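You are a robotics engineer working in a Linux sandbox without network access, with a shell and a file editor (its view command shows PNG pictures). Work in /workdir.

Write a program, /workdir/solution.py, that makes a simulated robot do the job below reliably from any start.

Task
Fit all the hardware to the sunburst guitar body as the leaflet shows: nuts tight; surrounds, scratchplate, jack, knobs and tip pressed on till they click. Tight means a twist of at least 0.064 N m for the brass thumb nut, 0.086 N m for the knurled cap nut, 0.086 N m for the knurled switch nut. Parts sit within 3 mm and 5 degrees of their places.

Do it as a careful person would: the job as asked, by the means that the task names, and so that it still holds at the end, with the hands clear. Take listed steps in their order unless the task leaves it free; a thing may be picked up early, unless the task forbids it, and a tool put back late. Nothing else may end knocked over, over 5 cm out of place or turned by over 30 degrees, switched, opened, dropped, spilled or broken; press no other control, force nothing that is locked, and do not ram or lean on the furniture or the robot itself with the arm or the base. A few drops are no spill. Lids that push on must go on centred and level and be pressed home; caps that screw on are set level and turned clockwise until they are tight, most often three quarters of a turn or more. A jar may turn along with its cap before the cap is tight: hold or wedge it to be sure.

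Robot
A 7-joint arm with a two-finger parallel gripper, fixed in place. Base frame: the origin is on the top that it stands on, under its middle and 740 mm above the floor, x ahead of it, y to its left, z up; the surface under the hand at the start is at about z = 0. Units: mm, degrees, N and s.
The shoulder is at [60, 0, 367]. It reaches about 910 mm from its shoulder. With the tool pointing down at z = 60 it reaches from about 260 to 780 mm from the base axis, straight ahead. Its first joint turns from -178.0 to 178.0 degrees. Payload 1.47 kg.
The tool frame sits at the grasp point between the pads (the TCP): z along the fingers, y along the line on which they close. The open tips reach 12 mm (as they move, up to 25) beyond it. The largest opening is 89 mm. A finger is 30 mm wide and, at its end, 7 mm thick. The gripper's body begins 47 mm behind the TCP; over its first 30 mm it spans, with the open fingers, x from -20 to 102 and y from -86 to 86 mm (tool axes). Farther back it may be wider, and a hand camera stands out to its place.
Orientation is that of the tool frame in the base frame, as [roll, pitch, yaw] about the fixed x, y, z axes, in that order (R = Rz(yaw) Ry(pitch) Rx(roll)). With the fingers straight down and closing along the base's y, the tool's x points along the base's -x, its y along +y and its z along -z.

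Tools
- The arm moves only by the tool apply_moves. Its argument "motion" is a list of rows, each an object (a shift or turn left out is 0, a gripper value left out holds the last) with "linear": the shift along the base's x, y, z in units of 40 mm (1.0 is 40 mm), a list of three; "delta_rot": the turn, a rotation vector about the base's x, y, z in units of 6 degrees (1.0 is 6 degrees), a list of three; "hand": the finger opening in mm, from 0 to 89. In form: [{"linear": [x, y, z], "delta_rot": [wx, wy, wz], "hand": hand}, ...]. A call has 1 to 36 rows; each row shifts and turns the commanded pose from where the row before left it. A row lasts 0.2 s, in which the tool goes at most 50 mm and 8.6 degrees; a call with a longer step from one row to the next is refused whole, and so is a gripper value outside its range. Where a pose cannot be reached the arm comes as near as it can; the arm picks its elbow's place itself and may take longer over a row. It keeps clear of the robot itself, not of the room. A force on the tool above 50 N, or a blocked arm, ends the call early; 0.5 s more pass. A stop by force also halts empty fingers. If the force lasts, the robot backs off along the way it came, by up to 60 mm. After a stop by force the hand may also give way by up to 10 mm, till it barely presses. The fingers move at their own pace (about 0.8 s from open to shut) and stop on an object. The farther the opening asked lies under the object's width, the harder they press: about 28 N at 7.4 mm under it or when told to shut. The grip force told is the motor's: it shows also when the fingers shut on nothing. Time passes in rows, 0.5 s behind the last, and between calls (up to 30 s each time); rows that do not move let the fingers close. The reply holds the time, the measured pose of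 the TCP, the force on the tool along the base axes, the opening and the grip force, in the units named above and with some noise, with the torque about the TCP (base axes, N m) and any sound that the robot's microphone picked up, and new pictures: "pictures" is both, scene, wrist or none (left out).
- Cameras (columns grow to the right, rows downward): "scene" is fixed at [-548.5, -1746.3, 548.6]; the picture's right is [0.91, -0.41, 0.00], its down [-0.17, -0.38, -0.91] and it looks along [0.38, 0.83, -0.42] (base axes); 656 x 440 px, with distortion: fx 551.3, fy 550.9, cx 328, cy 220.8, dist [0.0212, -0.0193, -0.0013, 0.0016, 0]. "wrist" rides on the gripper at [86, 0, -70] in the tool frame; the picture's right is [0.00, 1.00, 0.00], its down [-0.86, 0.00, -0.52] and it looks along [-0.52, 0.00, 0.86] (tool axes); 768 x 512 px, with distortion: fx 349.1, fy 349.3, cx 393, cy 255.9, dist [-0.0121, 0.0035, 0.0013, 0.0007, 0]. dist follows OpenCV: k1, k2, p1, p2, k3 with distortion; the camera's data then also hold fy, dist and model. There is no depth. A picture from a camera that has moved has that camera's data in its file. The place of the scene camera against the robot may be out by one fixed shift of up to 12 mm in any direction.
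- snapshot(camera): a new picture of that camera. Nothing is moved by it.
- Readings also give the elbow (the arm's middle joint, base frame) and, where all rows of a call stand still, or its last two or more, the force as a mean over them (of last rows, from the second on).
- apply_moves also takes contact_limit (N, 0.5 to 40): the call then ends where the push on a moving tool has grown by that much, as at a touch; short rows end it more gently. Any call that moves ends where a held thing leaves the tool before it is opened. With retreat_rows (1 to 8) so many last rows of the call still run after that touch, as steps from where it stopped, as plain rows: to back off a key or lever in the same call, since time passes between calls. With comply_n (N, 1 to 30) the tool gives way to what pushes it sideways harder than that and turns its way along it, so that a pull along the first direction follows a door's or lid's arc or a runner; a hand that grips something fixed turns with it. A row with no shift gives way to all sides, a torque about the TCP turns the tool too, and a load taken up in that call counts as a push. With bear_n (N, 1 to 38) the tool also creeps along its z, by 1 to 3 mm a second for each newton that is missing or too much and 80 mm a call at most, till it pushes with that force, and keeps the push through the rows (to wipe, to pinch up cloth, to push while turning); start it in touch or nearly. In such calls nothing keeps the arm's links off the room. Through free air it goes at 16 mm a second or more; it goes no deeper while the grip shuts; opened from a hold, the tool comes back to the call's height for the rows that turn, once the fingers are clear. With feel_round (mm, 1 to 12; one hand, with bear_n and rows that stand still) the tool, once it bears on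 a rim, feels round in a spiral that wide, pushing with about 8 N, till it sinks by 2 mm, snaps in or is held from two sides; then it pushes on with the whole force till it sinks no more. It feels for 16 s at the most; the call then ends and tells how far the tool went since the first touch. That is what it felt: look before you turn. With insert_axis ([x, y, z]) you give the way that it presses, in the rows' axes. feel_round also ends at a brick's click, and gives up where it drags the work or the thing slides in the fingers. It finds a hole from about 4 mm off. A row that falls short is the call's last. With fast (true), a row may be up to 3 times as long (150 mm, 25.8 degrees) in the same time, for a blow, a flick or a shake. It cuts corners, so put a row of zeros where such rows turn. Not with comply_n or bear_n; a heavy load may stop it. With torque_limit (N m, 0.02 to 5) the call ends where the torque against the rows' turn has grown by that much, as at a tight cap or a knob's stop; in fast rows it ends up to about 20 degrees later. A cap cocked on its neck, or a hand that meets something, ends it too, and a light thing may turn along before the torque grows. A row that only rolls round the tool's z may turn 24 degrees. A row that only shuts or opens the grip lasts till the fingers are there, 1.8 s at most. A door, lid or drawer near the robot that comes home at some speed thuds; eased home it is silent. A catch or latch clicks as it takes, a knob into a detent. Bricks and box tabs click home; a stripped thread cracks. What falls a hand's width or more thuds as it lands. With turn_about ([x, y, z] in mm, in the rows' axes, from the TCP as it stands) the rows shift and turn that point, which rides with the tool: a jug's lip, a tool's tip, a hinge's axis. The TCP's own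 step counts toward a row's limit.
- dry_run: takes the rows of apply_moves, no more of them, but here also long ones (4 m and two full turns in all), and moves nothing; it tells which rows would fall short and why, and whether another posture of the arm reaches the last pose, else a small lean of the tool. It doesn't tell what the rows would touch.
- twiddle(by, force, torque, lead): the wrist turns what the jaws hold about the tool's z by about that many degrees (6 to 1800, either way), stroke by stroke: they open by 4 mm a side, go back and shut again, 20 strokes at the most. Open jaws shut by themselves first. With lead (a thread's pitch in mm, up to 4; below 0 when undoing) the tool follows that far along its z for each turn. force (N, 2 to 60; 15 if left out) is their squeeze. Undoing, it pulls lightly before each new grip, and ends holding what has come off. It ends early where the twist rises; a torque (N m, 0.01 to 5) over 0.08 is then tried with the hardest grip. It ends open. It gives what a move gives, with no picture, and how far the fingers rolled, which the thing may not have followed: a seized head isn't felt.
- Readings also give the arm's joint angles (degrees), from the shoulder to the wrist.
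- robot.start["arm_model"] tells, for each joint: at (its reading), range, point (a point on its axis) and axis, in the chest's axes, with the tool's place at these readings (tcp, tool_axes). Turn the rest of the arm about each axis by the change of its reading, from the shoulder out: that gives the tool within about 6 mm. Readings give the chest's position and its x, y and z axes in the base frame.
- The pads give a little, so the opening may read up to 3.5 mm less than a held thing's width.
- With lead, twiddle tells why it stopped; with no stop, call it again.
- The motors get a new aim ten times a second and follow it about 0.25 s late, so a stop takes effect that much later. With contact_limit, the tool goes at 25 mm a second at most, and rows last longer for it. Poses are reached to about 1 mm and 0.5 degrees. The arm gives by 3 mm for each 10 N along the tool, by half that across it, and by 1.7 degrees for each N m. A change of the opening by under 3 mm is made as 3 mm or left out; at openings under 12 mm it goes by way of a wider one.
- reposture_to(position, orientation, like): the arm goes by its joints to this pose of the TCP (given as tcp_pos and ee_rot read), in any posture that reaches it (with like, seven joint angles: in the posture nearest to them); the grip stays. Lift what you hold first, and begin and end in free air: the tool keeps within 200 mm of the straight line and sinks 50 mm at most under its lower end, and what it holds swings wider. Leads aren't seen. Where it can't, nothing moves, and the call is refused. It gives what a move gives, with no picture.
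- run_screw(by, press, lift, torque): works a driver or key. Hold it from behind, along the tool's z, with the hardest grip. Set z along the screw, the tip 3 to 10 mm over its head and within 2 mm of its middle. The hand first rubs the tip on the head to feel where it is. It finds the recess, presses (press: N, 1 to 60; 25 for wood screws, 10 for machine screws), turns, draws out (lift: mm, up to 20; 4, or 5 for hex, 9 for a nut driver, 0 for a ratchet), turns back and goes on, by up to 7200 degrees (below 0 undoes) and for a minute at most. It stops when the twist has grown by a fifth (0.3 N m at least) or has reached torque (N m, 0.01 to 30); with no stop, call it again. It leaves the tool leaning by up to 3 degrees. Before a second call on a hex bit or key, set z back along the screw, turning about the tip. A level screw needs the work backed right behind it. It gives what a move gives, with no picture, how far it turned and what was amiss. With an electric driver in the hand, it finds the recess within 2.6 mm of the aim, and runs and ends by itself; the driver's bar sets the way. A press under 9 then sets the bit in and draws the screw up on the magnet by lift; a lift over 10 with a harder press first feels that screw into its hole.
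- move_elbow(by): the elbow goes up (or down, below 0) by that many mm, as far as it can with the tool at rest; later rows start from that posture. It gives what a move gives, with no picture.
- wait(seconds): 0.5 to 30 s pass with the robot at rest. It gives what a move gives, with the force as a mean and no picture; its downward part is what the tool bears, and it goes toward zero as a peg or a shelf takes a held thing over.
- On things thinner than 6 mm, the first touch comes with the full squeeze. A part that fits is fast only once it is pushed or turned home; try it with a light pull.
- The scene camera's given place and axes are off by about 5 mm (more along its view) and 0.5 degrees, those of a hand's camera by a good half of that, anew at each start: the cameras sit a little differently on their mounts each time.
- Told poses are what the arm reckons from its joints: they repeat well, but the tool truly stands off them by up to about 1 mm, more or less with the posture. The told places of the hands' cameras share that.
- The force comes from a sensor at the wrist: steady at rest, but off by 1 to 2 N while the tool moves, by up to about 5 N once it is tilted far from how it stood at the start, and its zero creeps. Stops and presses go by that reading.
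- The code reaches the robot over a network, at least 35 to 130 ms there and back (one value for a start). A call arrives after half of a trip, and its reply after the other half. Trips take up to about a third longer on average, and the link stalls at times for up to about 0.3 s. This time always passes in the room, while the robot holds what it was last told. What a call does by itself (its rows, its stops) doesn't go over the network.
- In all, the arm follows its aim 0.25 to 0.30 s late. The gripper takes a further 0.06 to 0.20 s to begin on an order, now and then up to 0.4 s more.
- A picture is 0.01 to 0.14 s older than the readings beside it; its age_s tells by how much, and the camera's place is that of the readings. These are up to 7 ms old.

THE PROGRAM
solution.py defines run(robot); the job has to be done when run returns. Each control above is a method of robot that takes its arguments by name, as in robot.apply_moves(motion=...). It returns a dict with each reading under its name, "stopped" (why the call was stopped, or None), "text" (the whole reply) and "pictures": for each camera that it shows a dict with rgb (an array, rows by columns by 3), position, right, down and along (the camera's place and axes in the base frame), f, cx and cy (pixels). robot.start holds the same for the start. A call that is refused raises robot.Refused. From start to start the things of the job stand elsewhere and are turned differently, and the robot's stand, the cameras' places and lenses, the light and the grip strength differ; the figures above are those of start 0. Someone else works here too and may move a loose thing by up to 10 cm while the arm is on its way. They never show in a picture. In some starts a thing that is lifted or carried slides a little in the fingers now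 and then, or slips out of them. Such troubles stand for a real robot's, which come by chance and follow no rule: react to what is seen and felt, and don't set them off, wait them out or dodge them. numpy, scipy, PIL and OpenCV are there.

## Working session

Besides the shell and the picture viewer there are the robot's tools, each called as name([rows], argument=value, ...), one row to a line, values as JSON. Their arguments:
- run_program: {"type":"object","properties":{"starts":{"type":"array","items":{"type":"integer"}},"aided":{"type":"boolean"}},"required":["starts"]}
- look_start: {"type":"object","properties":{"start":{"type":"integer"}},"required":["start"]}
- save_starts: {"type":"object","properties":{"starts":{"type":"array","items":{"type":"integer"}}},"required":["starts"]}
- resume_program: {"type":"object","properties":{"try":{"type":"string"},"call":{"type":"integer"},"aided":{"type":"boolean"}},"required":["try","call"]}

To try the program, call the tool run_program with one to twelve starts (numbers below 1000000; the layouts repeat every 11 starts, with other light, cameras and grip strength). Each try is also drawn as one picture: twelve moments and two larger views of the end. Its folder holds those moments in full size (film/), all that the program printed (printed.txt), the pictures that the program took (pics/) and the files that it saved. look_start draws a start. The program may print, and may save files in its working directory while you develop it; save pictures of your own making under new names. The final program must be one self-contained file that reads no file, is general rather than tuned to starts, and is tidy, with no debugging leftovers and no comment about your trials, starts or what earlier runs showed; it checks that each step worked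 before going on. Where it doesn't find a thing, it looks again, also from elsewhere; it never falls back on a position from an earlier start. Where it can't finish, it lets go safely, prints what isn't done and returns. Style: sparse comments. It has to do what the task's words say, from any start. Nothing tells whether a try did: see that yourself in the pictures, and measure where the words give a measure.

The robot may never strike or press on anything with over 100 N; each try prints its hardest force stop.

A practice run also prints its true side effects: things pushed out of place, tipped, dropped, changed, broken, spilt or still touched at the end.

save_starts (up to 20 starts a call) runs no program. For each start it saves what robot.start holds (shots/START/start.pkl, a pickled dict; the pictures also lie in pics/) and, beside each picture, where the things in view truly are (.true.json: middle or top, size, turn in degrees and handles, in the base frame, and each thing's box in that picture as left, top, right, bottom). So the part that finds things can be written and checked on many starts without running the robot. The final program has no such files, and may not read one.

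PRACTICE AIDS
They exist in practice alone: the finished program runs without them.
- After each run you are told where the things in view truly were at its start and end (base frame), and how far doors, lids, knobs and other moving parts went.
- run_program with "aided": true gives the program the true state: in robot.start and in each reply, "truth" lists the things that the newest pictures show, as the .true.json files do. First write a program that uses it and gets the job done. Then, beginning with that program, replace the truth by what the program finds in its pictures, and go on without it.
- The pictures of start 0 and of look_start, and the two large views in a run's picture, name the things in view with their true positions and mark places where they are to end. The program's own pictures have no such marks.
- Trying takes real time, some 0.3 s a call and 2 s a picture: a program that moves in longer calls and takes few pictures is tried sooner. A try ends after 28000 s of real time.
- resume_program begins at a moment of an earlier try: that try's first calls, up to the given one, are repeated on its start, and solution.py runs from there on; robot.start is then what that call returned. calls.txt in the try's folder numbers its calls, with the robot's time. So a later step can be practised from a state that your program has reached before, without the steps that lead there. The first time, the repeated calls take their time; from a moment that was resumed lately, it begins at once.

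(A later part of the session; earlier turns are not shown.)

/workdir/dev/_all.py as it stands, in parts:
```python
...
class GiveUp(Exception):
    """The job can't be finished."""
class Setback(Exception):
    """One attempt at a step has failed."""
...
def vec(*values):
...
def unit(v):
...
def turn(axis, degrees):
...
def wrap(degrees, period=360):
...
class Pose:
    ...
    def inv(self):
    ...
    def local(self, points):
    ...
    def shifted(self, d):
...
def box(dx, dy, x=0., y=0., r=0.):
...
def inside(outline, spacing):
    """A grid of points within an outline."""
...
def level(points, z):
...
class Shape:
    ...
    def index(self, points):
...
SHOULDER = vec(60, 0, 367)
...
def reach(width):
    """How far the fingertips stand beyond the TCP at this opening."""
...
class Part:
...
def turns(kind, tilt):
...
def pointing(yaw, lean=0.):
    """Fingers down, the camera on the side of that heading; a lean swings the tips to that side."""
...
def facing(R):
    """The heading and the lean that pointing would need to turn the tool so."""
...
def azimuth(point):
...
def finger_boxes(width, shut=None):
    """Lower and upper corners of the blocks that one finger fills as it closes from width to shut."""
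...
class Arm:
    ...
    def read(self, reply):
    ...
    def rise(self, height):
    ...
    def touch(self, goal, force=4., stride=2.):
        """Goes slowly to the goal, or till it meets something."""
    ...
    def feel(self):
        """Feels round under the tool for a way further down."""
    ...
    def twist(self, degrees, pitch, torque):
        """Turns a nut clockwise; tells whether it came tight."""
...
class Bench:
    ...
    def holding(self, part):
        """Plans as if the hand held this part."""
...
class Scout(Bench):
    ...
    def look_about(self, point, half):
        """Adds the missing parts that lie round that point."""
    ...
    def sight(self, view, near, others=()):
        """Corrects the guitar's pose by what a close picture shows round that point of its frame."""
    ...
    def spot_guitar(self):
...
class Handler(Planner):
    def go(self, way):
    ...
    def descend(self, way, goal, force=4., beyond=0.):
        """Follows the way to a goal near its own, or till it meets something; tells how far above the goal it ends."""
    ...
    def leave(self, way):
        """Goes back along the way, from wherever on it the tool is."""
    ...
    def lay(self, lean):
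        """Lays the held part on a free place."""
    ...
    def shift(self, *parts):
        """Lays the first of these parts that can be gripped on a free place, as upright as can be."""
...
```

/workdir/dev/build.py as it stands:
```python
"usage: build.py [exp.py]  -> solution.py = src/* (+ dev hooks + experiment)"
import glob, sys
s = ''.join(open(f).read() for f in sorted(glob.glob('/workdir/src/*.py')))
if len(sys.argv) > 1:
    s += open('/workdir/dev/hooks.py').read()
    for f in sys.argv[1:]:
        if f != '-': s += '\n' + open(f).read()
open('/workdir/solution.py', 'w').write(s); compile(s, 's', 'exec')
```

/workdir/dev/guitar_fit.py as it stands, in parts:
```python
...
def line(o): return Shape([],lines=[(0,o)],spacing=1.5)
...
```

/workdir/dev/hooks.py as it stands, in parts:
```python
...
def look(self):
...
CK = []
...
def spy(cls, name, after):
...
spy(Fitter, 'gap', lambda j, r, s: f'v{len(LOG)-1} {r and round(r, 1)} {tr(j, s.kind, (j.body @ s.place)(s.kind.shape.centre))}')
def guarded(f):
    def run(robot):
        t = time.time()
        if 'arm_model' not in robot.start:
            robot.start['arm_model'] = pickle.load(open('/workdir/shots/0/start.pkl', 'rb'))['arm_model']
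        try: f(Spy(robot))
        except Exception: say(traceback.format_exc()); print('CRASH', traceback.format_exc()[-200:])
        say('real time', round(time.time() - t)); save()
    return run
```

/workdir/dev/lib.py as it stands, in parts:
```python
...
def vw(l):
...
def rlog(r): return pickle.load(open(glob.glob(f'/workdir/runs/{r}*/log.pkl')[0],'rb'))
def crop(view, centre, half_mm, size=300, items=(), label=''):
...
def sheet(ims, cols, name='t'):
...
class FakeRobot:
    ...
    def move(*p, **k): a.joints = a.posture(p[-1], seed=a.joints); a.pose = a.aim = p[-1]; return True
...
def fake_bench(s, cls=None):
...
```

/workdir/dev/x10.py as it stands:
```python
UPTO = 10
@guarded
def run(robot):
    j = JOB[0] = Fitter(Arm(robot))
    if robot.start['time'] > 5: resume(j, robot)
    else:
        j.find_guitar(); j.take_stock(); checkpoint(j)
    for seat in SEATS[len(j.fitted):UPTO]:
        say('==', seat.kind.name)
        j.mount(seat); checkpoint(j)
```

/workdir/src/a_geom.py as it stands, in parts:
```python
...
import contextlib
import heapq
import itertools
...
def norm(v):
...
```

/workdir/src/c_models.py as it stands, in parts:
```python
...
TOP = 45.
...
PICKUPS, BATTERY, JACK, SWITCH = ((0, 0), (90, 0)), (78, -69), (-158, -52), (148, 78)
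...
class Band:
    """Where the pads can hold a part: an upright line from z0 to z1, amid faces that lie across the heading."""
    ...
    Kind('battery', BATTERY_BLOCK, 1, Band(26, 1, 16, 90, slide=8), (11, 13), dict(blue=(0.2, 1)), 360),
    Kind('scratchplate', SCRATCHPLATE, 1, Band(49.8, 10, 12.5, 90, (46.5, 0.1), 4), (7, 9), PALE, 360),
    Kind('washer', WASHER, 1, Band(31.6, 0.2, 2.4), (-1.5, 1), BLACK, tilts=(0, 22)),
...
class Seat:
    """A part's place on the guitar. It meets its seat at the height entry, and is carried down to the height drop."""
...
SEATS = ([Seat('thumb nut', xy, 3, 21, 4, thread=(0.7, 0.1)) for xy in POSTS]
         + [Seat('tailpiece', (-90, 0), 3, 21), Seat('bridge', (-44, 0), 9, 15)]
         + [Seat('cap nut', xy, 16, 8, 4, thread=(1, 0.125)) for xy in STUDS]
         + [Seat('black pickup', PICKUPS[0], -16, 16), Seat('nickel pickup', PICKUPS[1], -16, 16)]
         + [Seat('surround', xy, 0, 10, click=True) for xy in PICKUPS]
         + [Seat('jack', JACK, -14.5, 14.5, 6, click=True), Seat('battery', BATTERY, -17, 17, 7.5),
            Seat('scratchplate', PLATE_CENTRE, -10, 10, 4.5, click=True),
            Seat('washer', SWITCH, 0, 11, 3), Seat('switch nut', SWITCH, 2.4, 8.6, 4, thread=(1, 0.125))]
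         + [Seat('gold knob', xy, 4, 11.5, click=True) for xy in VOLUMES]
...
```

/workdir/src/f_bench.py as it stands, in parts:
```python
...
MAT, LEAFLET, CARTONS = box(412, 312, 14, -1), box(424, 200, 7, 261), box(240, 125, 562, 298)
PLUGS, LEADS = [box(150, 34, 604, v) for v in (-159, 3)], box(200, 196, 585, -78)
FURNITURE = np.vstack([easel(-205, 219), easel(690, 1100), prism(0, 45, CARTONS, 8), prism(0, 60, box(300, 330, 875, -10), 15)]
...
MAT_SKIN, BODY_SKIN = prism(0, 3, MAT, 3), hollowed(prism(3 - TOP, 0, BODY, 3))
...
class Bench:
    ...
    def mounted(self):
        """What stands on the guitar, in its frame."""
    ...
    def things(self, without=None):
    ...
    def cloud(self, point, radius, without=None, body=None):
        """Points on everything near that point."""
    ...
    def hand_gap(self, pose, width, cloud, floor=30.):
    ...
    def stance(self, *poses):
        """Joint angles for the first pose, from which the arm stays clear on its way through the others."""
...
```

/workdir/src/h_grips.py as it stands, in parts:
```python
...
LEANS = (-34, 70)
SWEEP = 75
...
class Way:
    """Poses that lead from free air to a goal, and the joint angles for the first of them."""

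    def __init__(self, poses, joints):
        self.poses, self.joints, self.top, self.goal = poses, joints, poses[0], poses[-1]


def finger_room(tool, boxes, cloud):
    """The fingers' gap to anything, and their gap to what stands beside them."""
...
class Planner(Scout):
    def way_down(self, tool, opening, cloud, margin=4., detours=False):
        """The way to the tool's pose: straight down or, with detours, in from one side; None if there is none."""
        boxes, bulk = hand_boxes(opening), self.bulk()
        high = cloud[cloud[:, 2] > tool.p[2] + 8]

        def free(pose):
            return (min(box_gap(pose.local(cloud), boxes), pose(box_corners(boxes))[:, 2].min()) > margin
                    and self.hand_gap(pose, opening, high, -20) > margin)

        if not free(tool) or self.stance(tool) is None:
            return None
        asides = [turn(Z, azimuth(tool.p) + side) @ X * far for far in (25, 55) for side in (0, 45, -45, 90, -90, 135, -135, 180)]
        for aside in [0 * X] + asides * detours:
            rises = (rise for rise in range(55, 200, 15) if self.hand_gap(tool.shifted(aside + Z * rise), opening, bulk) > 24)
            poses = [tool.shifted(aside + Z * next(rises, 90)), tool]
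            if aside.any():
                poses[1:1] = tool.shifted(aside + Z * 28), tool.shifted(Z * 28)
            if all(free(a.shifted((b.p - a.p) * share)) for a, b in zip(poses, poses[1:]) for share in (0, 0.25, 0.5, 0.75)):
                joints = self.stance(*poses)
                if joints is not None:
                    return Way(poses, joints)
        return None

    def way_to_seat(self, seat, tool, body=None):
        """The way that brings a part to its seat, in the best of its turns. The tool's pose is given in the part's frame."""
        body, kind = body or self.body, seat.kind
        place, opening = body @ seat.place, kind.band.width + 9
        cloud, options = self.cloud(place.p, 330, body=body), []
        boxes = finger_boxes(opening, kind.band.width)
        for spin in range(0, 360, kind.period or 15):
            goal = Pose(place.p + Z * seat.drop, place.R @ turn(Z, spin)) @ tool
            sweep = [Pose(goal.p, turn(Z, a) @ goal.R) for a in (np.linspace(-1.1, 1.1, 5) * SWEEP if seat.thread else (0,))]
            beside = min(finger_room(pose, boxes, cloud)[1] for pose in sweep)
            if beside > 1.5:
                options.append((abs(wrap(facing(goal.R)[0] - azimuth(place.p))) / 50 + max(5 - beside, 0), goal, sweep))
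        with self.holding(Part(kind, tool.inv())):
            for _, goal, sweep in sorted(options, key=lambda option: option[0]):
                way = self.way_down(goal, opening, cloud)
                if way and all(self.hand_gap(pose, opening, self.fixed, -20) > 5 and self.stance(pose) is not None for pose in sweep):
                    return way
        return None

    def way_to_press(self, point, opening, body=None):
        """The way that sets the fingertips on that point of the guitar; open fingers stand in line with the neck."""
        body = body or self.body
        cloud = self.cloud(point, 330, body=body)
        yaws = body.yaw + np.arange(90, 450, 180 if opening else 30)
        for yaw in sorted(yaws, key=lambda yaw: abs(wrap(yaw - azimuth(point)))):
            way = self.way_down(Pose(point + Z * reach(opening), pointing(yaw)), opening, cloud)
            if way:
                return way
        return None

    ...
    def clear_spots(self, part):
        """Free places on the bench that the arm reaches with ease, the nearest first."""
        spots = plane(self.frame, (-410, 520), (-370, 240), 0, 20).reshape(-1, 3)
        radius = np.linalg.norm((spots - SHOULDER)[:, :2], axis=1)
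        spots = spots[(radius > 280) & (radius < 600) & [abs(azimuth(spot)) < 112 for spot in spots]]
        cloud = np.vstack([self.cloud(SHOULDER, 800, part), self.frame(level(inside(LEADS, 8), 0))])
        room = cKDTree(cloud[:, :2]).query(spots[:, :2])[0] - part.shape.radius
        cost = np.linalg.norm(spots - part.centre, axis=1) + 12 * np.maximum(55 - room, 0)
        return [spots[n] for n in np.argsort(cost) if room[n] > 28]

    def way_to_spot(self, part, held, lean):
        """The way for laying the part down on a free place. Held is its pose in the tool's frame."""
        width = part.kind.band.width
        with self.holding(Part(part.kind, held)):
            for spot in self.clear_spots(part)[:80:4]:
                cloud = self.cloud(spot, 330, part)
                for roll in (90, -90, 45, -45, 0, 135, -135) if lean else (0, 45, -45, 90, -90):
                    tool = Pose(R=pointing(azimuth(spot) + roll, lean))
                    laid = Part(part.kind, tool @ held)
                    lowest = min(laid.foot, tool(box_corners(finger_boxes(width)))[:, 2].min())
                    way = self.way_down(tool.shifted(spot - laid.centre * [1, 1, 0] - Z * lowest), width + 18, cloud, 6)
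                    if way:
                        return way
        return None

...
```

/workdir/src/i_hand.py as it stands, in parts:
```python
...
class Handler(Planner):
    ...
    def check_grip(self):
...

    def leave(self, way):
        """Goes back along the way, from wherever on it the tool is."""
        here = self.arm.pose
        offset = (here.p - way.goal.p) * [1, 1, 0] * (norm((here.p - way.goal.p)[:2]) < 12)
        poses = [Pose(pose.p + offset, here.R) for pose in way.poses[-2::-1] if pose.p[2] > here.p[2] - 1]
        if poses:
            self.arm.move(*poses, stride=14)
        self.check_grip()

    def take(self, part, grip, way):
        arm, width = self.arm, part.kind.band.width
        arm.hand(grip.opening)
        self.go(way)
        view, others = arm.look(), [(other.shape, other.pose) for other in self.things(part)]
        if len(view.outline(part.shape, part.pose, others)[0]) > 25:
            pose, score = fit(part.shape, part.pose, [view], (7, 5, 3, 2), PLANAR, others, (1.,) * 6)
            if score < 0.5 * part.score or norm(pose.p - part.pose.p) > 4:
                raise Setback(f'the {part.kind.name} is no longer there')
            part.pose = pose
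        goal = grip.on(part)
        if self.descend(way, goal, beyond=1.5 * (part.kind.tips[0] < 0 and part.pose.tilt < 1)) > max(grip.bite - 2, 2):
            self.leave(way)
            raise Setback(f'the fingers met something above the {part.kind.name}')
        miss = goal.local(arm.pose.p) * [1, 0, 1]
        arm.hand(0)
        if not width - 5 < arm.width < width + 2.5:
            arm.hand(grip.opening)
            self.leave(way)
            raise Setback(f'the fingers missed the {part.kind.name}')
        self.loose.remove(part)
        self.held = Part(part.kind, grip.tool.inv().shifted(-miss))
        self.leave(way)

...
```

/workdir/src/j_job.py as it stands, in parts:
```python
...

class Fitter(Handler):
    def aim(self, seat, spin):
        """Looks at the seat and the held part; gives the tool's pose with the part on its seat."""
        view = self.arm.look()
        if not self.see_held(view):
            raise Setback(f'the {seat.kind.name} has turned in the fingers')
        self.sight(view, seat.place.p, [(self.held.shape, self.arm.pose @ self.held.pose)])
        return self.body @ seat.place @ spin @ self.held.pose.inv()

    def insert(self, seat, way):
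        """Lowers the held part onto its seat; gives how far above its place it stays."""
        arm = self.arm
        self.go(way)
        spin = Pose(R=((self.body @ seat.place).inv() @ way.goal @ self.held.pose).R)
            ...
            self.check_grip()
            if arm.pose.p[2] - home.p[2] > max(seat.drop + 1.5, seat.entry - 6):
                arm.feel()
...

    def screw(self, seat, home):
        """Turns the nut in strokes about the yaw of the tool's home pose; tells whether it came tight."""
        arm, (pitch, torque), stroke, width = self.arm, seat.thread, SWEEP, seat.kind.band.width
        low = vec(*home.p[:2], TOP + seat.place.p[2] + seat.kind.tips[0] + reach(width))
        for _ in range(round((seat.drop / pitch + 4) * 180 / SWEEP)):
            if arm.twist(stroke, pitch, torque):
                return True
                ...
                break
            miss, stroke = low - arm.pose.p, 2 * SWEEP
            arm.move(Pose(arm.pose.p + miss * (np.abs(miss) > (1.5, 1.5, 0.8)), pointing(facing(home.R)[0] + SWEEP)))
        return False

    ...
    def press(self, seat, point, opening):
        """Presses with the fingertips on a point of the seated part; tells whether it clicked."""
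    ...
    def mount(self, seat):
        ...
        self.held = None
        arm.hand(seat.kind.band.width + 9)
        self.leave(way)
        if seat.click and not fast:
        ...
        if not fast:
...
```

View /workdir/pics/t.jpg

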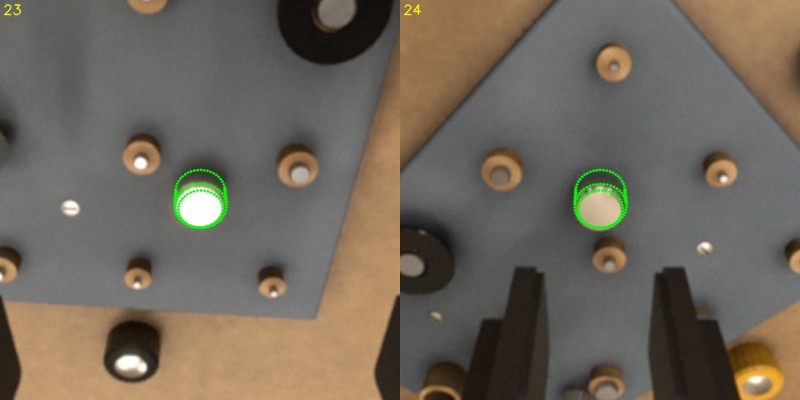

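```bash
cd /workdir
python3 - <<'E'
s=open('src/j_job.py').read()
s+='''
    def reachable(self, seat, body):
        """Whether the part could be fitted with the guitar lying so. What is pressed has to be over the mat."""
        kind, band = seat.kind, seat.kind.band
        middle = band.line[0] * [1, 1, 0] + Z * (kind.tips[1] + reach(band.width))
        tools = (Pose(middle + turn(Z, side) @ X * slide, pointing(side))
                 for side in band.sides[:2 if kind.period == 360 else 1] for slide in {0, band.slide, -band.slide})
        point = body(seat.press[0])
        if seat.click and not (self.frame.local(point)[0] > MAT[:, 0].min() + 10 and self.way_to_press(point, seat.press[1], body)):
            return False
        return any(self.way_to_seat(seat, tool, body) for tool in tools)

    def make_room(self, seat):
        """Slides the guitar along its length where the robot's stand is in the way of this seat."""
        if self.reachable(seat, self.body):
            return
        if sum(fitted.kind.name == 'cap nut' for fitted in self.fitted) == 2:
            for target in sorted(range(-200, 71, 10), key=abs):
                steps = [self.body.R @ X * (target - self.dragged + more * np.sign(target)) for more in (0, -8)]
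                if all(self.reachable(seat, self.body.shifted(step)) for step in steps) and self.drag(target - self.dragged):
                    return
        raise Setback(f'the place of the {seat.kind.name} is out of reach')

    def drag(self, distance):
        """Slides the guitar by its tailpiece; tells whether there was a way to do so."""
        arm, step = self.arm, self.body.R @ X * distance
        skin = self.body(np.vstack([BODY_SKIN[::3]] + [pose(shape.skin[::3]) for shape, pose in self.mounted()]))
        swept = cKDTree(np.vstack([skin + step * share for share in np.linspace(0, 1, 2 + int(abs(distance) / 12))]))
        if swept.query(np.vstack([self.fixed] + [thing.skin for thing in self.things() if not thing.kind]))[0].min() < 3:
            return False
        for _ in range(4):
            blocking = [part for part in self.loose if swept.query(part.skin)[0].min() < 12]
            if blocking:
                self.shift(*blocking)
        handle, moved = self.body([-90, 0, 5.5 + reach(18)]), self.body.shifted(step)
        for yaw in sorted(self.body.yaw + vec(90, -90), key=lambda yaw: abs(wrap(yaw - azimuth(handle)))):
            start, end = Pose(handle, pointing(yaw)), Pose(handle + step, pointing(yaw))
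            way, back = self.way_down(start, 30, self.cloud(start.p, 330)), self.way_down(end, 30, self.cloud(end.p, 330, body=moved))
            if way and back and all(self.hand_gap(start.shifted(step * share / 8), 30, self.fixed, 0) > 4 for share in range(8)):
                way.joints = self.stance(*way.poses, end, back.top)
                if way.joints is not None:
                    break
        else:
            return False
        arm.hand(30)
        self.go(way)
        self.sight(arm.look(), vec(-90, 0, 0))
        start = Pose(self.body([-90, 0, 5.5 + reach(18)]), start.R)
        if self.descend(way, start) < 3:
            arm.hand(0)
            if 14 < arm.width < 21:
                arm.move(start.shifted(step), stride=6)
            arm.hand(30)
        gone = (arm.pose.p - start.p) @ unit(step) * np.sign(distance)
        arm.rise(max(way.top.p[2], back.top.p[2]) - arm.pose.p[2])
        self.body, self.dragged = self.body.shifted(self.body.R @ X * gone), self.dragged + gone
        self.spot_guitar()
        if abs(gone - distance) > 10:
            raise Setback('the guitar did not slide')
        return True

    def recover(self):
        """Frees the hand after a setback, and looks for what it has lost."""
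        if self.held:
            self.lay(np.clip(facing(self.held.pose.inv().R)[1], *LEANS))
        if self.lost is not None:
            point, self.lost = self.lost * [1, 1, 0], None
            self.look_about(point, 130)

    def fit_part(self, seat):
        reason = None
        for _ in range(8):
            try:
                self.recover()
                self.make_room(seat)
                return self.mount(seat)
            except Setback as setback:
                reason = setback
        raise GiveUp(reason)
'''
s=s.replace("class Fitter(Handler):\n","class Fitter(Handler):\n    dragged = 0.\n\n")
open('src/j_job.py','w').write(s)
s=open('src/h_grips.py').read()
s=s.replace("for roll in (90, -90, 45, -45, 0, 135, -135) if lean else (0, 45, -45, 90, -90):","for roll in (90, -90, 45, -45, 0, 135, -135):")
s=s.replace("""        cloud = np.vstack([self.cloud(SHOULDER, 800, part), self.frame(level(inside(LEADS, 8), 0))])
""","""        cloud = np.vstack([self.cloud(SHOULDER, 800, part)] + [self.frame(level(inside(area, 8), 0)) for area in (LEADS, LANE)])
""")
open('src/h_grips.py','w').write(s)
s=open('src/f_bench.py').read()
s=s.replace("PLUGS, LEADS = [box(150, 34, 604, v) for v in (-159, 3)], box(200, 196, 585, -78)","PLUGS, LEADS, LANE = [box(150, 34, 604, v) for v in (-159, 3)], box(200, 196, 585, -78), box(200, 280, -290)")
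open('src/f_bench.py','w').write(s)
s=open('src/c_models.py').read()
s=s.replace("Band(49.8, 10, 12.5, 90, (46.5, 0.1), 4)","Band(49.8, 10, 12.5, 90, (42, 0.1), 7)")
open('src/c_models.py','w').write(s)
s=open('dev/hooks.py').read()
s=s.replace("def guarded(f):","spy(Fitter, 'drag', lambda j, r, d: f'{d:.0f} {r} dragged {j.dragged:.1f}')\nspy(Fitter, 'make_room', lambda *a: '')\nspy(Fitter, 'mount', lambda *a: '')\ndef guarded(f):")
open('dev/hooks.py','w').write(s)
E
sed -i 's/j.mount(seat)/j.fit_part(seat)/; s/UPTO = 10/UPTO = 20/' dev/x10.py; python3 dev/build.py dev/x10.py; grep -n " 620.5 s" runs/024_start0/calls.txt
cat > dev/t_room.py <<'E'
exec(open('/workdir/dev/lib.py').read())
import sys
cv2.setNumThreads(1)
for s in map(int,sys.argv[1:]):
    b=fake_bench(s,Fitter); o=[]; t0=time.time()
    b.go=lambda w:0; b.sight=lambda *a:0; b.spot_guitar=lambda:0; b.shift=lambda *p:(o.append('SHIFT '+p[0].kind.name),b.loose.remove(p[0]))
    def hand(w): b.arm.width=max(w,18)
    b.arm.hand=hand
    def desc(w,g): b.arm.pose=g; return 0
    def mv(*p,**k): b.arm.pose=p[-1]
    b.descend=desc; b.arm.move=mv
    for seat in SEATS:
        d=b.dragged
        try: b.make_room(seat)
        except Setback as e: o.append(str(e))
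        if d!=b.dragged: o.append(f'{seat.kind.name} {b.dragged:.0f}')
        b.loose.remove([p for p in b.loose if p.kind is seat.kind][0]); b.fitted.append(seat)
    print(s,f'{time.time()-t0:.0f}s',' | '.join(o),flush=True)
E
(OMP_NUM_THREADS=1 timeout 500 python3 dev/t_room.py 0 1 2 3 4 > /tmp/w1.txt 2>&1 &
OMP_NUM_THREADS=1 timeout 500 python3 dev/t_room.py 5 6 7 8 9 10 > /tmp/w2.txt 2>&1; wait); cat /tmp/w1.txt /tmp/w2.txt
```

```text
209:209 620.5 s apply_moves
0 12s the place of the battery is out of reach | the place of the scratchplate is out of reach
1 17s the place of the battery is out of reach | the place of the scratchplate is out of reach | gold knob -30 | black knob -50
2 6s the place of the battery is out of reach | the place of the scratchplate is out of reach
3 8s surround 30 | the place of the battery is out of reach | the place of the scratchplate is out of reach | gold knob 0
4 9s nickel pickup 10 | surround 30 | the place of the battery is out of reach | the place of the scratchplate is out of reach | gold knob 0
5 6s the place of the battery is out of reach | the place of the scratchplate is out of reach
6 6s the place of the battery is out of reach | the place of the scratchplate is out of reach
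7 10s the place of the battery is out of reach | the place of the scratchplate is out of reach
8 8s the place of the battery is out of reach | the place of the scratchplate is out of reach
9 8s nickel pickup 10 | surround 30 | the place of the battery is out of reach | the place of the scratchplate is out of reach | gold knob 0
10 7s surround -30 | jack -0 | the place of the battery is out of reach | the place of the scratchplate is out of reach
```

```bash
cd /workdir; python3 - <<'E'
s=open('src/h_grips.py').read()
s=s.replace('''    """Poses that lead from free air to a goal, and the joint angles for the first of them."""

    def __init__(self, poses, joints):
        self.poses, self.joints, self.top, self.goal = poses, joints, poses[0], poses[-1]
''','''    """Poses that lead from free air to a goal, the joint angles for the first, and the opening that there is room for."""

    def __init__(self, poses, joints, opening):
        self.poses, self.joints, self.opening, self.top, self.goal = poses, joints, opening, poses[0], poses[-1]
''').replace("return Way(poses, joints)","return Way(poses, joints, opening)")
a=s.index('    def way_to_seat('); b=s.index('    def way_to_press(')
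s=s[:a]+'''    def way_to_seat(self, seat, tool, body=None):
        """The way that brings a part to its seat, in the best of its turns. The tool's pose is given in the part's frame."""
        body, kind = body or self.body, seat.kind
        place, opening = body @ seat.place, kind.band.width + (4 if kind.name == 'battery' else 9)
        cloud, options = self.cloud(place.p, 330, body=body), []
        boxes = finger_boxes(opening, kind.band.width)
        for spin in range(0, 360, kind.period or 15):
            goal = Pose(place.p + Z * seat.drop, place.R @ turn(Z, spin)) @ tool
            sweep = [Pose(goal.p, turn(Z, a) @ goal.R) for a in (np.linspace(-1.1, 1.1, 5) * SWEEP if seat.thread else (0,))]
            beside = min(finger_room(pose, boxes, cloud)[1] for pose in sweep)
            if beside > 1.2:
                options.append((abs(wrap(facing(goal.R)[0] - azimuth(place.p))) / 50 + max(5 - beside, 0), goal, sweep))
        with self.holding(Part(kind, tool.inv())):
            for _, goal, sweep in sorted(options, key=lambda option: option[0]):
                way = self.way_down(goal, opening, cloud)
                if way and all(self.hand_gap(pose, opening, self.fixed, -20) > 5 and self.stance(pose) is not None for pose in sweep):
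                    return way
        return None

'''+s[b:]
open('src/h_grips.py','w').write(s)
s=open('src/j_job.py').read()
s=s.replace("""        arm.hand(seat.kind.band.width + 9)
        self.leave(way)""","""        arm.hand(way.opening)
        self.leave(way)""")
open('src/j_job.py','w').write(s)
s=open('src/c_models.py').read()
s=s.replace("Band(49.8, 10, 12.5, 90, (42, 0.1), 7)","Band(40.4, 10, 12.5, 90, (-35, 4.8), 3)")
open('src/c_models.py','w').write(s)
E
python3 dev/build.py dev/x10.py
(OMP_NUM_THREADS=1 timeout 500 python3 dev/t_room.py 0 1 2 3 4 > /tmp/w1.txt 2>&1 &
OMP_NUM_THREADS=1 timeout 500 python3 dev/t_room.py 5 6 7 8 9 10 > /tmp/w2.txt 2>&1; wait); cat /tmp/w1.txt /tmp/w2.txt
```

```text
0 13s battery -50 | scratchplate -70 | black knob 0
1 19s battery -120 | scratchplate -150 | gold knob 0 | gold knob -30 | black knob -50
2 2s 
3 7s surround 30 | battery -120 | scratchplate -150 | gold knob 0
4 7s nickel pickup 10 | surround 30 | battery -120 | scratchplate -160 | gold knob -0
5 5s battery 40 | scratchplate -110 | gold knob 0
Traceback (most recent call last):
  File "/workdir/dev/t_room.py", line 17, in <module>
    b.loose.remove([p for p in b.loose if p.kind is seat.kind][0]); b.fitted.append(seat)
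                   ~~~~~~~~~~~~~~~~~~~~~~~~~~~~~~~~~~~~~~~~~~~^^^
IndexError: list index out of range
```

resume_program(try="024_start0", call=209, aided=true)

```text
start 0: the program ran to its end; ended at 974 s after 201 calls; force stops 0; side effects: gb lock1 is still touched; picture: runs/025_start0/film.png
truly, at the start (base frame, mm): guitar bridge middle [36.0, -245.0, 7.0], turned 120.0 degrees; guitar tailpiece middle [370.0, -140.0, 7.0], turned -91.0 degrees; nickel humbucker middle [291.0, 432.0, 13.0], turned 80.0 degrees; blue block battery middle [528.0, -243.0, 9.0], turned 82.0 degrees; black switch washer middle [313.0, -304.0, 18.0], turned -90.0 degrees; brass thumb nut middle [283.0, -239.0, 13.0], turned -81.0 degrees; knurled cap nut middle [261.0, -200.0, 23.0], turned -90.0 degrees; brass thumb nut middle [210.0, -280.0, 13.0], turned -93.0 degrees; knurled cap nut middle [246.0, -272.0, 16.0], turned -85.0 degrees; cream pickup surround middle [470.0, 500.0, 4.0], turned 28.0 degrees; cream scratchplate middle [451.0, -272.0, 7.0], turned 104.0 degrees; knurled switch nut middle [330.0, -199.0, 17.0], turned -86.0 degrees; amber switch tip middle [524.0, -305.0, 6.0], turned -138.0 degrees; gold volume knob middle [459.0, -293.0, 21.0], turned 173.0 degrees; gold volume knob middle [265.0, -151.0, 8.0], turned 129.0 degrees; black tone knob middle [552.0, -139.0, 8.0], turned -115.0 degrees
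truly, at the end (base frame, mm): guitar bridge middle [296.0, 237.0, 61.0], turned -72.0 degrees; guitar tailpiece middle [283.0, 281.0, 55.0], turned -72.0 degrees; nickel humbucker middle [291.0, 432.0, 13.0], turned 80.0 degrees; black humbucker middle [181.0, 387.0, 13.0], turned -70.0 degrees; blue block battery middle [528.0, -243.0, 9.0], turned 82.0 degrees; black switch washer middle [313.0, -304.0, 18.0], turned -90.0 degrees; brass thumb nut middle [332.0, 249.0, 51.0], turned -44.0 degrees; knurled cap nut middle [261.0, -200.0, 23.0], turned -90.0 degrees; brass thumb nut middle [261.0, 226.0, 51.0], turned 48.0 degrees; knurled cap nut middle [372.0, 208.0, 126.0], turned -24.0 degrees; cream pickup surround middle [470.0, 500.0, 4.0], turned 28.0 degrees; cream scratchplate middle [451.0, -272.0, 7.0], turned 104.0 degrees; knurled switch nut middle [330.0, -199.0, 17.0], turned -86.0 degrees; gold volume knob middle [459.0, -293.0, 21.0], turned 173.0 degrees; gold volume knob middle [265.0, -151.0, 8.0], turned 129.0 degrees; black tone knob middle [552.0, -139.0, 8.0], turned -115.0 degrees
CRASH line 1871, in run
    j.fit_part(seat); checkpoint(j)
    ~~~~~~~~~~^^^^^^
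  File "solution.py", line 1762, in fit_part
    raise GiveUp(reason)
<run_path>.GiveUp: the guitar body is not where it was
```

```bash
cd /workdir; sed '/Traceback/,$d' runs/025_start0/out.txt | head -24; python3 - <<'E'
exec(open('/workdir/dev/lib.py').read())
L=rlog('025')
last=None
for i,l in enumerate(L):
    t=[t['centre'] for t in l['truth'] if 'tailpiece' in t['name']]
    if t and t!=last: print(i,l['time'],l['tag'],t); last=t
E
grep -E "^[0-9]+ t" runs/025_start0/raw.txt | awk '{print}' | sed -n 1,200p | grep -E "stopped|heard" | cut -c1-220 | head
```

```text
resumed /workdir/runs/024_start0/ck.pkl 4
== cap nut
  inspect v2 cap nut [390.2 -89.2  15.9] t0 s0.54 [true-est [-0.2 -0.9  0.1] t0]
  !! take t650 v3: the fingers missed the cap nut
  inspect v6 cap nut GONE
  look_about v10 [390.  -89.2  15.9] missing []
  inspect v13 cap nut [ 345.2 -126.4   15.9] t0 s0.52 [true-est [ 0.6 -0.7  0.1] t0]
  take cap nut lean 0>0 roll -18 bite 7.5 w17.6 miss [-0.1  0.  -0.2]
  aim v15 held [ 0.2 -0.  26.8] t0.1 s0.50 [true-est [-0.2 -0.7 -0.2] t0] body [ 0.2 -0.2] 0.02 s0.49
  aim v16 held [ 0.4  0.2 26.9] t0.4 s0.52 [true-est [ 0.  -0.8 -0.6] t0] body [ 0.4 -0.2] 0.08 s0.48
  aim v17 held [ 0.3 -0.1 26.8] t0.4 s0.53 [true-est [-0.4 -0.6 -0.6] t1] body [ 0.6 -3.2] 0.35 s0.52
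  aim v18 held [ 0.4  0.2 26.8] t0.1 s0.55 [true-est [-0.3  0.1 -0.7] t1] body [ 1.  -3.1] 0.58 s0.52
  !! aim t740 v19: the guitar body is not where it was
  lay [-169.9 -230.    12. ] t0
  inspect v22 cap nut [-170.  -229.6    5.9] t0 s0.58 [true-est [ 0.7 -0.8  0.1] t0]
  take cap nut lean 0>0 roll -6 bite 7.5 w18.0 miss [ 0.2  0.  -0.1]
  !! aim t780 v24: the guitar body is not where it was
  lay [-169.4 -229.5    6.2] t0
  inspect v27 cap nut [-169.3 -228.4    5.9] t0 s0.55 [true-est [ 0.  -1.   0.1] t0]
  take cap nut lean 0>0 roll -6 bite 7.5 w17.6 miss [0.3 0.  0.6]
  !! aim t817 v29: the guitar body is not where it was
  lay [-170.1 -229.9    6. ] t0
  inspect v32 cap nut [-170.1 -228.8    5.9] t0 s0.57 [true-est [ 0.8 -0.5  0.1] t0]
  take cap nut lean 0>0 roll -6 bite 7.5 w17.6 miss [0.5 0.  0.4]
0 628.6 inspect [[335.0, 208.0, 55.0]]
17 725.7 aim [[331.0, 207.0, 55.0]]
19 740.2 aim [[329.0, 207.0, 95.0]]
20 756.6 inspect [[283.0, 281.0, 55.0]]
53 t716 apply 5 [ 0.4 -0.1 -9.3]  {'contact_limit': 4} -> [-90.   40.6  50.3] [179.9   0.1  30.1] F [-0.2  0.6  0.4] Mz 0.03 w 17.6 stopped in row 5: CONTACT 
54 t723 apply 3   {'bear_n': 8, 'feel_round': 4} -> [-89.8  40.6  50.1] [-179.8   -0.5   30.1] F [0.  1.1 0.4] Mz 0.01 w 17.6 the tool went since the first touch: [-0.1, -0.2, -0.2] ; stopped in row 3: it sank and bears 
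60 t731 apply 5 [-0.9  0.1 -8.8]  {'contact_limit': 4} -> [-89.9  40.8  50.3] [-179.9   -0.1   30.8] F [0.3 0.8 0.5] Mz 0.02 w 18.0 stopped in row 5: CONTACT 
61 t738 apply 3   {'bear_n': 8, 'feel_round': 4} -> [-89.9  40.6  50. ] [179.6  -0.8  30.3] F [0.5 0.2 0.5] Mz 0.03 w 17.6 the tool went since the first touch: [-0.2, 0.1, -0.3] ; stopped in row 3: it sank and bears agai
67 t749 apply 7 [ -0.6  -0.5 -12.1]  {'contact_limit': 3} -> [-171.3 -224.2  -11.7] [-179.8   -0.1  126. ] F [0.2 0.5 0. ] Mz 0.03 w 18.0 stopped in row 4: CONTACT 
90 t788 apply 6 [  0.6  -0.5 -11.9]  {'contact_limit': 3} -> [-173.  -224.3  -17.9] [180.    0.  125.9] F [-0.2  0.9  0.3] Mz 0.02 w 18.0 stopped in row 6: CONTACT 
113 t826 apply 7 [ -0.   -0.4 -12.2]  {'contact_limit': 3} -> [-173.3 -224.9  -17.4] [180.   0. 126.] F [-0.2  0.6  1. ] Mz 0.01 w 17.6 stopped in row 7: CONTACT 
136 t867 apply 7 [ -0.2  -0.5 -12.6]  {'contact_limit': 3} -> [-173.2 -224.8  -18. ] [180.    0.1 126. ] F [-0.2  0.6  0.5] Mz 0.02 w 17.6 stopped in row 7: CONTACT 
159 t905 apply 6 [  0.7  -1.4 -11.8]  {'contact_limit': 3} -> [-173.2 -225.8  -18.2] [-179.9   -0.1  126. ] F [-0.2  0.8  0. ] Mz 0.03 w 18.0 stopped in row 6: CONTACT 
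182 t944 apply 7 [  0.8  -1.7 -13.3]  {'contact_limit': 3} -> [-173.4 -224.4  -17.9] [179.9   0.  126. ] F [-0.2 -0.2  4.2] Mz 0.02 w 17.2 stopped in row 7: CONTACT 
```

```bash
cd /workdir; sed -n '/^51 /,/^66 /p' runs/025_start0/raw.txt | grep -v "^##" | cut -c1-330; python3 - <<'E'
exec(open('/workdir/dev/lib.py').read())
L=rlog('025')
ims=[]
for i in (16,17,19):
    v=vw(L[i]); ims.append(crop(v,v.arm([0,0,35]),55,420,label=str(i)))
sheet(ims,3)
E
```

```text
51 t713 apply 1   {'pictures': 'wrist'} -> [-90.   41.   66.6] [-179.8   -0.3   30.4] F [ 0.   0.9 -0.1] Mz 0.01 w 17.6  
52 t714 apply 2 [ -0.5  -0.1 -10.7]   -> [-90.1  40.2  56.2] [179.8   0.1  30.1] F [0.2 0.3 0.1] Mz 0.01 w 17.6  
53 t716 apply 5 [ 0.4 -0.1 -9.3]  {'contact_limit': 4} -> [-90.   40.6  50.3] [179.9   0.1  30.1] F [-0.2  0.6  0.4] Mz 0.03 w 17.6 stopped in row 5: CONTACT 
54 t723 apply 3   {'bear_n': 8, 'feel_round': 4} -> [-89.8  40.6  50.1] [-179.8   -0.5   30.1] F [0.  1.1 0.4] Mz 0.01 w 17.6 the tool went since the first touch: [-0.1, -0.2, -0.2] ; stopped in row 3: it sank and bears again, or is held from two sides; the commanded pose is now the measured one 
55 t725 apply 4 [ 0.   0.  51.9]   -> [-89.5  41.2 101.9] [-179.8   -0.4   30.1] F [0.2 0.6 0. ] Mz 0.01 w 18.0  
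56 t726 apply 1   {'pictures': 'wrist'} -> [-89.5  41.1 101.5] [-179.8   -0.4   30.1] F [ 0.2  0.6 -0.1] Mz 0.01 w 18.0  
57 t727 apply 3 [ -3.8   0.2 -34.7]   -> [-89.6  40.4  67.8] [-179.9    0.    30.4] F [-0.1  0.1  0. ] Mz 0.01 w 18.0  
58 t728 apply 1   {'pictures': 'wrist'} -> [-89.9  39.7  67.6] [-179.9    0.    30.3] F [0.  0.2 0. ] Mz 0.01 w 18.0  
59 t729 apply 2 [  0.5  -0.2 -11.8]   -> [-89.8  41.4  55.6] [-179.9   -0.1   30.8] F [-0.1  0.7  0. ] Mz 0.02 w 18.0  
60 t731 apply 5 [-0.9  0.1 -8.8]  {'contact_limit': 4} -> [-89.9  40.8  50.3] [-179.9   -0.1   30.8] F [0.3 0.8 0.5] Mz 0.02 w 18.0 stopped in row 5: CONTACT 
61 t738 apply 3   {'bear_n': 8, 'feel_round': 4} -> [-89.9  40.6  50. ] [179.6  -0.8  30.3] F [0.5 0.2 0.5] Mz 0.03 w 17.6 the tool went since the first touch: [-0.2, 0.1, -0.3] ; stopped in row 3: it sank and bears again, or is held from two sides; the commanded pose is now the measured one 
62 t739 apply 4 [ 0.  0. 52.]   -> [-86.8  36.3  99.6] [179.6   0.   30.2] F [ -1.3  -1.9 -19.3] Mz 0.02 w 18.0  
63 t740 apply 1   {'pictures': 'wrist'} -> [-86.7  36.4  99.6] [179.6   0.   30.2] F [ -1.2  -2.1 -19.1] Mz 0.02 w 18.0  
64 t742 repos 0    -> [-210.7  -59.2  154. ] [179.9  -0.2  57. ] F [0.2 0.5 0.5] Mz 0.03 w 18.0  [ 44  -3  13 144   1  39  -1]
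65 t745 repos 0    -> [-171.5 -224.2   36.8] [179.7   0.1 126. ] F [0.  0.7 0.3] Mz 0.01 w 18.0  [ 83   6  -2 165   0   9 -45]
66 t748 apply 10 [ -0.1  -0.1 -45.6]  {'contact_limit': 5} -> [-171.9 -223.7   -8.7] [-179.8   -0.1  126. ] F [0.3 0.2 0. ] Mz 0.03 w 18.0  
```

View /workdir/pics/t.jpg

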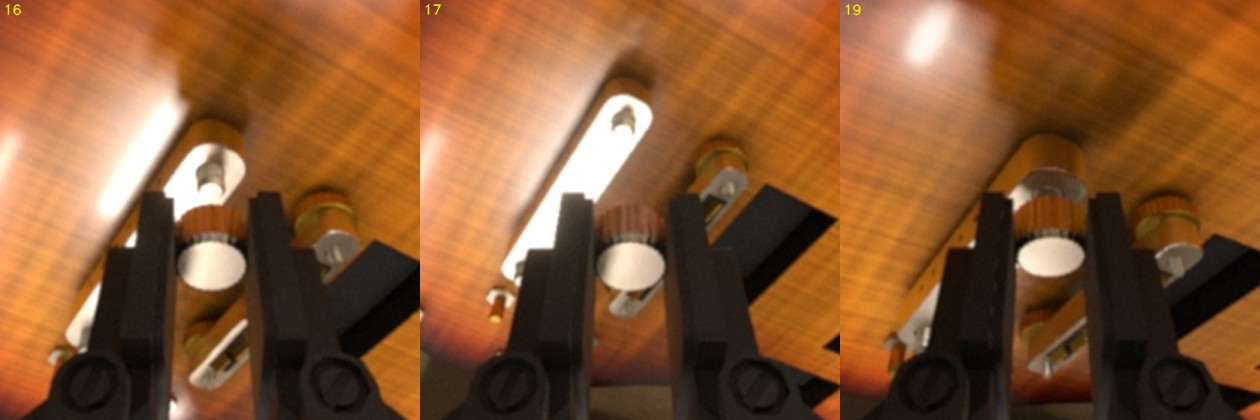

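```bash
cd /workdir
python3 - <<'E'
s=open('src/i_hand.py').read()
a=s.index('    def leave('); b=s.index('    def take(')
s=s[:a]+'''    def leave(self, way):
        """Goes back along the way, from wherever on it the tool is. What doesn't come along is let go."""
        arm, here = self.arm, self.arm.pose
        offset = (here.p - way.goal.p) * [1, 1, 0] * (norm((here.p - way.goal.p)[:2]) < 12)
        poses = [Pose(pose.p + offset, here.R) for pose in way.poses[-2::-1] if pose.p[2] > here.p[2] - 1]
        if not poses or arm.move(*poses, stride=5, contact_limit=8):
            return self.check_grip()
        self.check_grip()
        held, self.held = self.held, None
        if held:
            self.lost = arm.pose(held.centre)
            arm.hand(way.opening)
        arm.move(Pose((*arm.pose.p[:2], way.top.p[2]), here.R), stride=5, contact_limit=25)
        if held:
            raise Setback(f'the {held.kind.name} is stuck')

'''+s[b:]
open('src/i_hand.py','w').write(s)

s=open('src/j_job.py').read()
old=s[s.index("            if arm.pose.p[2] - home.p[2] > max(seat.drop"):s.index("            self.leave(way)\n        raise Setback(f'the {seat.kind.name} does not go")]
s=s.replace(old,'''            if arm.pose.p[2] - home.p[2] > max(seat.drop + 2, seat.entry - 6):
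                arm.feel()
                self.check_grip()
            if arm.pose.p[2] - home.p[2] < max(seat.entry - 4.5, 2.5) or (seat.thread and self.start_thread()):
                return home
''')
s=s.replace('''    def screw(self''','''    def start_thread(self):
        """Turns the held nut a little under a light push; tells whether it then stands a light pull."""
        arm = self.arm
        arm.move(Pose(arm.pose.p, turn(Z, -SWEEP) @ arm.pose.R), bear_n=4)
        arm.move(Pose(arm.pose.p, turn(Z, SWEEP / 3) @ arm.pose.R))
        return not arm.touch(arm.pose.shifted(Z * 5), 3)

    def screw(self''')
s=s.replace("arm, (pitch, torque), stroke, width = self.arm, seat.thread, SWEEP, seat.kind.band.width","arm, (pitch, torque), width = self.arm, seat.thread, seat.kind.band.width")
s=s.replace('''            if arm.twist(stroke, pitch, torque):''','''            if arm.twist(max(wrap(facing(arm.pose.R)[0] - yaw) + SWEEP, 20), pitch, torque):''')
s=s.replace('''            miss, stroke = low - arm.pose.p, 2 * SWEEP
''','''            miss = low - arm.pose.p
''').replace("pointing(facing(home.R)[0] + SWEEP)))","pointing(yaw + SWEEP)))")
s=s.replace("        low = vec(*home.p[:2], TOP + seat.place.p[2] + seat.kind.tips[0] + reach(width))\n","        low, yaw = vec(*home.p[:2], TOP + seat.place.p[2] + seat.kind.tips[0] + reach(width)), facing(home.R)[0]\n")
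s=s.replace('''        arm.move(Pose(arm.pose.p, turn(Z, -SWEEP) @ arm.pose.R), bear_n=4)
        arm.move(Pose(arm.pose.p, turn(Z, SWEEP / 3) @ arm.pose.R))
''','''        arm.move(Pose(arm.pose.p, turn(Z, -45) @ arm.pose.R), bear_n=4)
''')
a=s.index('    def make_room('); b=s.index('    def drag(')
s=s[:a]+'''    def make_room(self, seat):
        """Slides the guitar along its length where the robot's stand is in the way of this seat, if possible once for the next few."""
        @functools.cache
        def serves(seat, target):
            return self.reachable(seat, self.body.shifted(self.body.R @ X * (target - self.dragged)))

        if serves(seat, self.dragged):
            return
        if sum(fitted.kind.name == 'cap nut' for fitted in self.fitted) == 2:
            for count, target in itertools.product((3, 2, 1), sorted(range(-200, 71, 10), key=abs)):
                seats = SEATS[len(self.fitted):][:count]
                if (all(serves(seat, near) for seat in seats for near in (target, target - 10 * np.sign(target)))
                        and self.drag(target - self.dragged)):
                    return
        raise Setback(f'the place of the {seat.kind.name} is out of reach')

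'''+s[b:]
open('src/j_job.py','w').write(s)
s=open('src/a_geom.py').read(); s=s.replace('import heapq','import functools\nimport heapq'); open('src/a_geom.py','w').write(s)
s=open('src/c_models.py').read()
s=s.replace("Seat('cap nut', xy, 16, 8, 4, thread=(1, 0.125))","Seat('cap nut', xy, 16, 8, 6, thread=(1, 0.125))").replace("Seat('switch nut', SWITCH, 2.4, 8.6, 4, thread","Seat('switch nut', SWITCH, 2.4, 8.6, 5, thread")
open('src/c_models.py','w').write(s)
s=open('dev/hooks.py').read()
s=s.replace("def guarded(f):","spy(Fitter, 'start_thread', lambda j, r: f'{r}')\nspy(Handler, 'leave', lambda *a: '')\ndef guarded(f):")
open('dev/hooks.py','w').write(s)
s=open('dev/t_room.py').read()
s=s.replace("b.loose.remove([p for p in b.loose if p.kind is seat.kind][0]);","b.loose=[p for p in b.loose if p not in [p for p in b.loose if p.kind is seat.kind][:1]];")
open('dev/t_room.py','w').write(s)
s=open('dev/x10.py').read()
s=s.replace("@guarded","_rec = Fitter.recover; NREC = [0]\ndef rec(j):\n    NREC[0] += bool(j.held or j.lost is not None)\n    if NREC[0] > 2: raise RuntimeError('too many recoveries')\n    _rec(j)\nFitter.recover = rec\n@guarded")
open('dev/x10.py','w').write(s)
E
python3 dev/build.py dev/x10.py
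(OMP_NUM_THREADS=1 timeout 500 python3 dev/t_room.py 0 1 2 3 4 > /tmp/w1.txt 2>&1 &
OMP_NUM_THREADS=1 timeout 500 python3 dev/t_room.py 5 6 7 8 9 10 > /tmp/w2.txt 2>&1; wait); cat /tmp/w1.txt /tmp/w2.txt
```

```text
0 6s battery -70 | black knob 0
1 11s battery -150 | gold knob -30 | black knob -50
2 2s 
3 7s surround 30 | battery -160 | gold knob 0
4 7s SHIFT surround | nickel pickup -80 | jack 0 | battery -160 | gold knob 0
5 4s battery -110 | gold knob 0
6 4s battery -110 | gold knob 0
7 5s scratchplate -30
8 5s battery -110 | gold knob -0
9 7s SHIFT surround | SHIFT nickel pickup | nickel pickup -80 | jack 0 | battery -160 | gold knob 0
10 7s surround -30 | jack -0 | battery -110 | gold knob -0
```

resume_program(try="024_start0", call=209, aided=true)

```text
start 0: the program ran to its end; ended at 2908 s after 1154 calls; force stops 0; side effects: none; picture: runs/026_start0/film.png
truly, at the start (base frame, mm): guitar bridge middle [36.0, -245.0, 7.0], turned 120.0 degrees; guitar tailpiece middle [370.0, -140.0, 7.0], turned -91.0 degrees; nickel humbucker middle [291.0, 432.0, 13.0], turned 80.0 degrees; blue block battery middle [528.0, -243.0, 9.0], turned 82.0 degrees; black switch washer middle [313.0, -304.0, 18.0], turned -90.0 degrees; brass thumb nut middle [283.0, -239.0, 13.0], turned -81.0 degrees; knurled cap nut middle [261.0, -200.0, 23.0], turned -90.0 degrees; brass thumb nut middle [210.0, -280.0, 13.0], turned -93.0 degrees; knurled cap nut middle [246.0, -272.0, 16.0], turned -85.0 degrees; cream pickup surround middle [470.0, 500.0, 4.0], turned 28.0 degrees; cream scratchplate middle [451.0, -272.0, 7.0], turned 104.0 degrees; knurled switch nut middle [330.0, -199.0, 17.0], turned -86.0 degrees; amber switch tip middle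 [524.0, -305.0, 6.0], turned -138.0 degrees; gold volume knob middle [459.0, -293.0, 21.0], turned 173.0 degrees; gold volume knob middle [265.0, -151.0, 8.0], turned 129.0 degrees; black tone knob middle [552.0, -139.0, 8.0], turned -115.0 degrees
truly, at the end (base frame, mm): guitar bridge middle [333.0, 219.0, 61.0], turned -91.0 degrees; guitar tailpiece middle [334.0, 266.0, 55.0], turned -90.0 degrees; nickel humbucker middle [332.0, 85.0, 42.0], turned 90.0 degrees; black humbucker middle [333.0, 175.0, 42.0], turned -91.0 degrees; blue block battery middle [265.0, 100.0, 47.0], turned -90.0 degrees; black switch washer middle [313.0, -304.0, 18.0], turned -90.0 degrees; brass thumb nut middle [370.0, 219.0, 51.0], turned -63.0 degrees; knurled cap nut middle [293.0, 266.0, 67.0], turned -4.0 degrees; brass thumb nut middle [296.0, 220.0, 51.0], turned 30.0 degrees; knurled cap nut middle [375.0, 265.0, 67.0], turned 15.0 degrees; cream pickup surround middle [333.0, 176.0, 49.0], turned -91.0 degrees; cream pickup surround middle [331.0, 86.0, 49.0], turned -90.0 degrees; cream scratchplate middle [451.0, -272.0, 7.0], turned 104.0 degrees; knurled switch nut middle [330.0, -199.0, 17.0], turned -86.0 degrees; amber switch tip middle [524.0, -305.0, 6.0], turned -138.0 degrees; gold volume knob middle [459.0, -293.0, 21.0], turned 173.0 degrees
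CRASH ine 1579, in fetch
    part = self.locate(seat.kind)
  File "solution.py", line 1253, in locate
    raise GiveUp(f'the {kind.name} is not to be seen')
<run_path>.GiveUp: the battery is not to be seen
```

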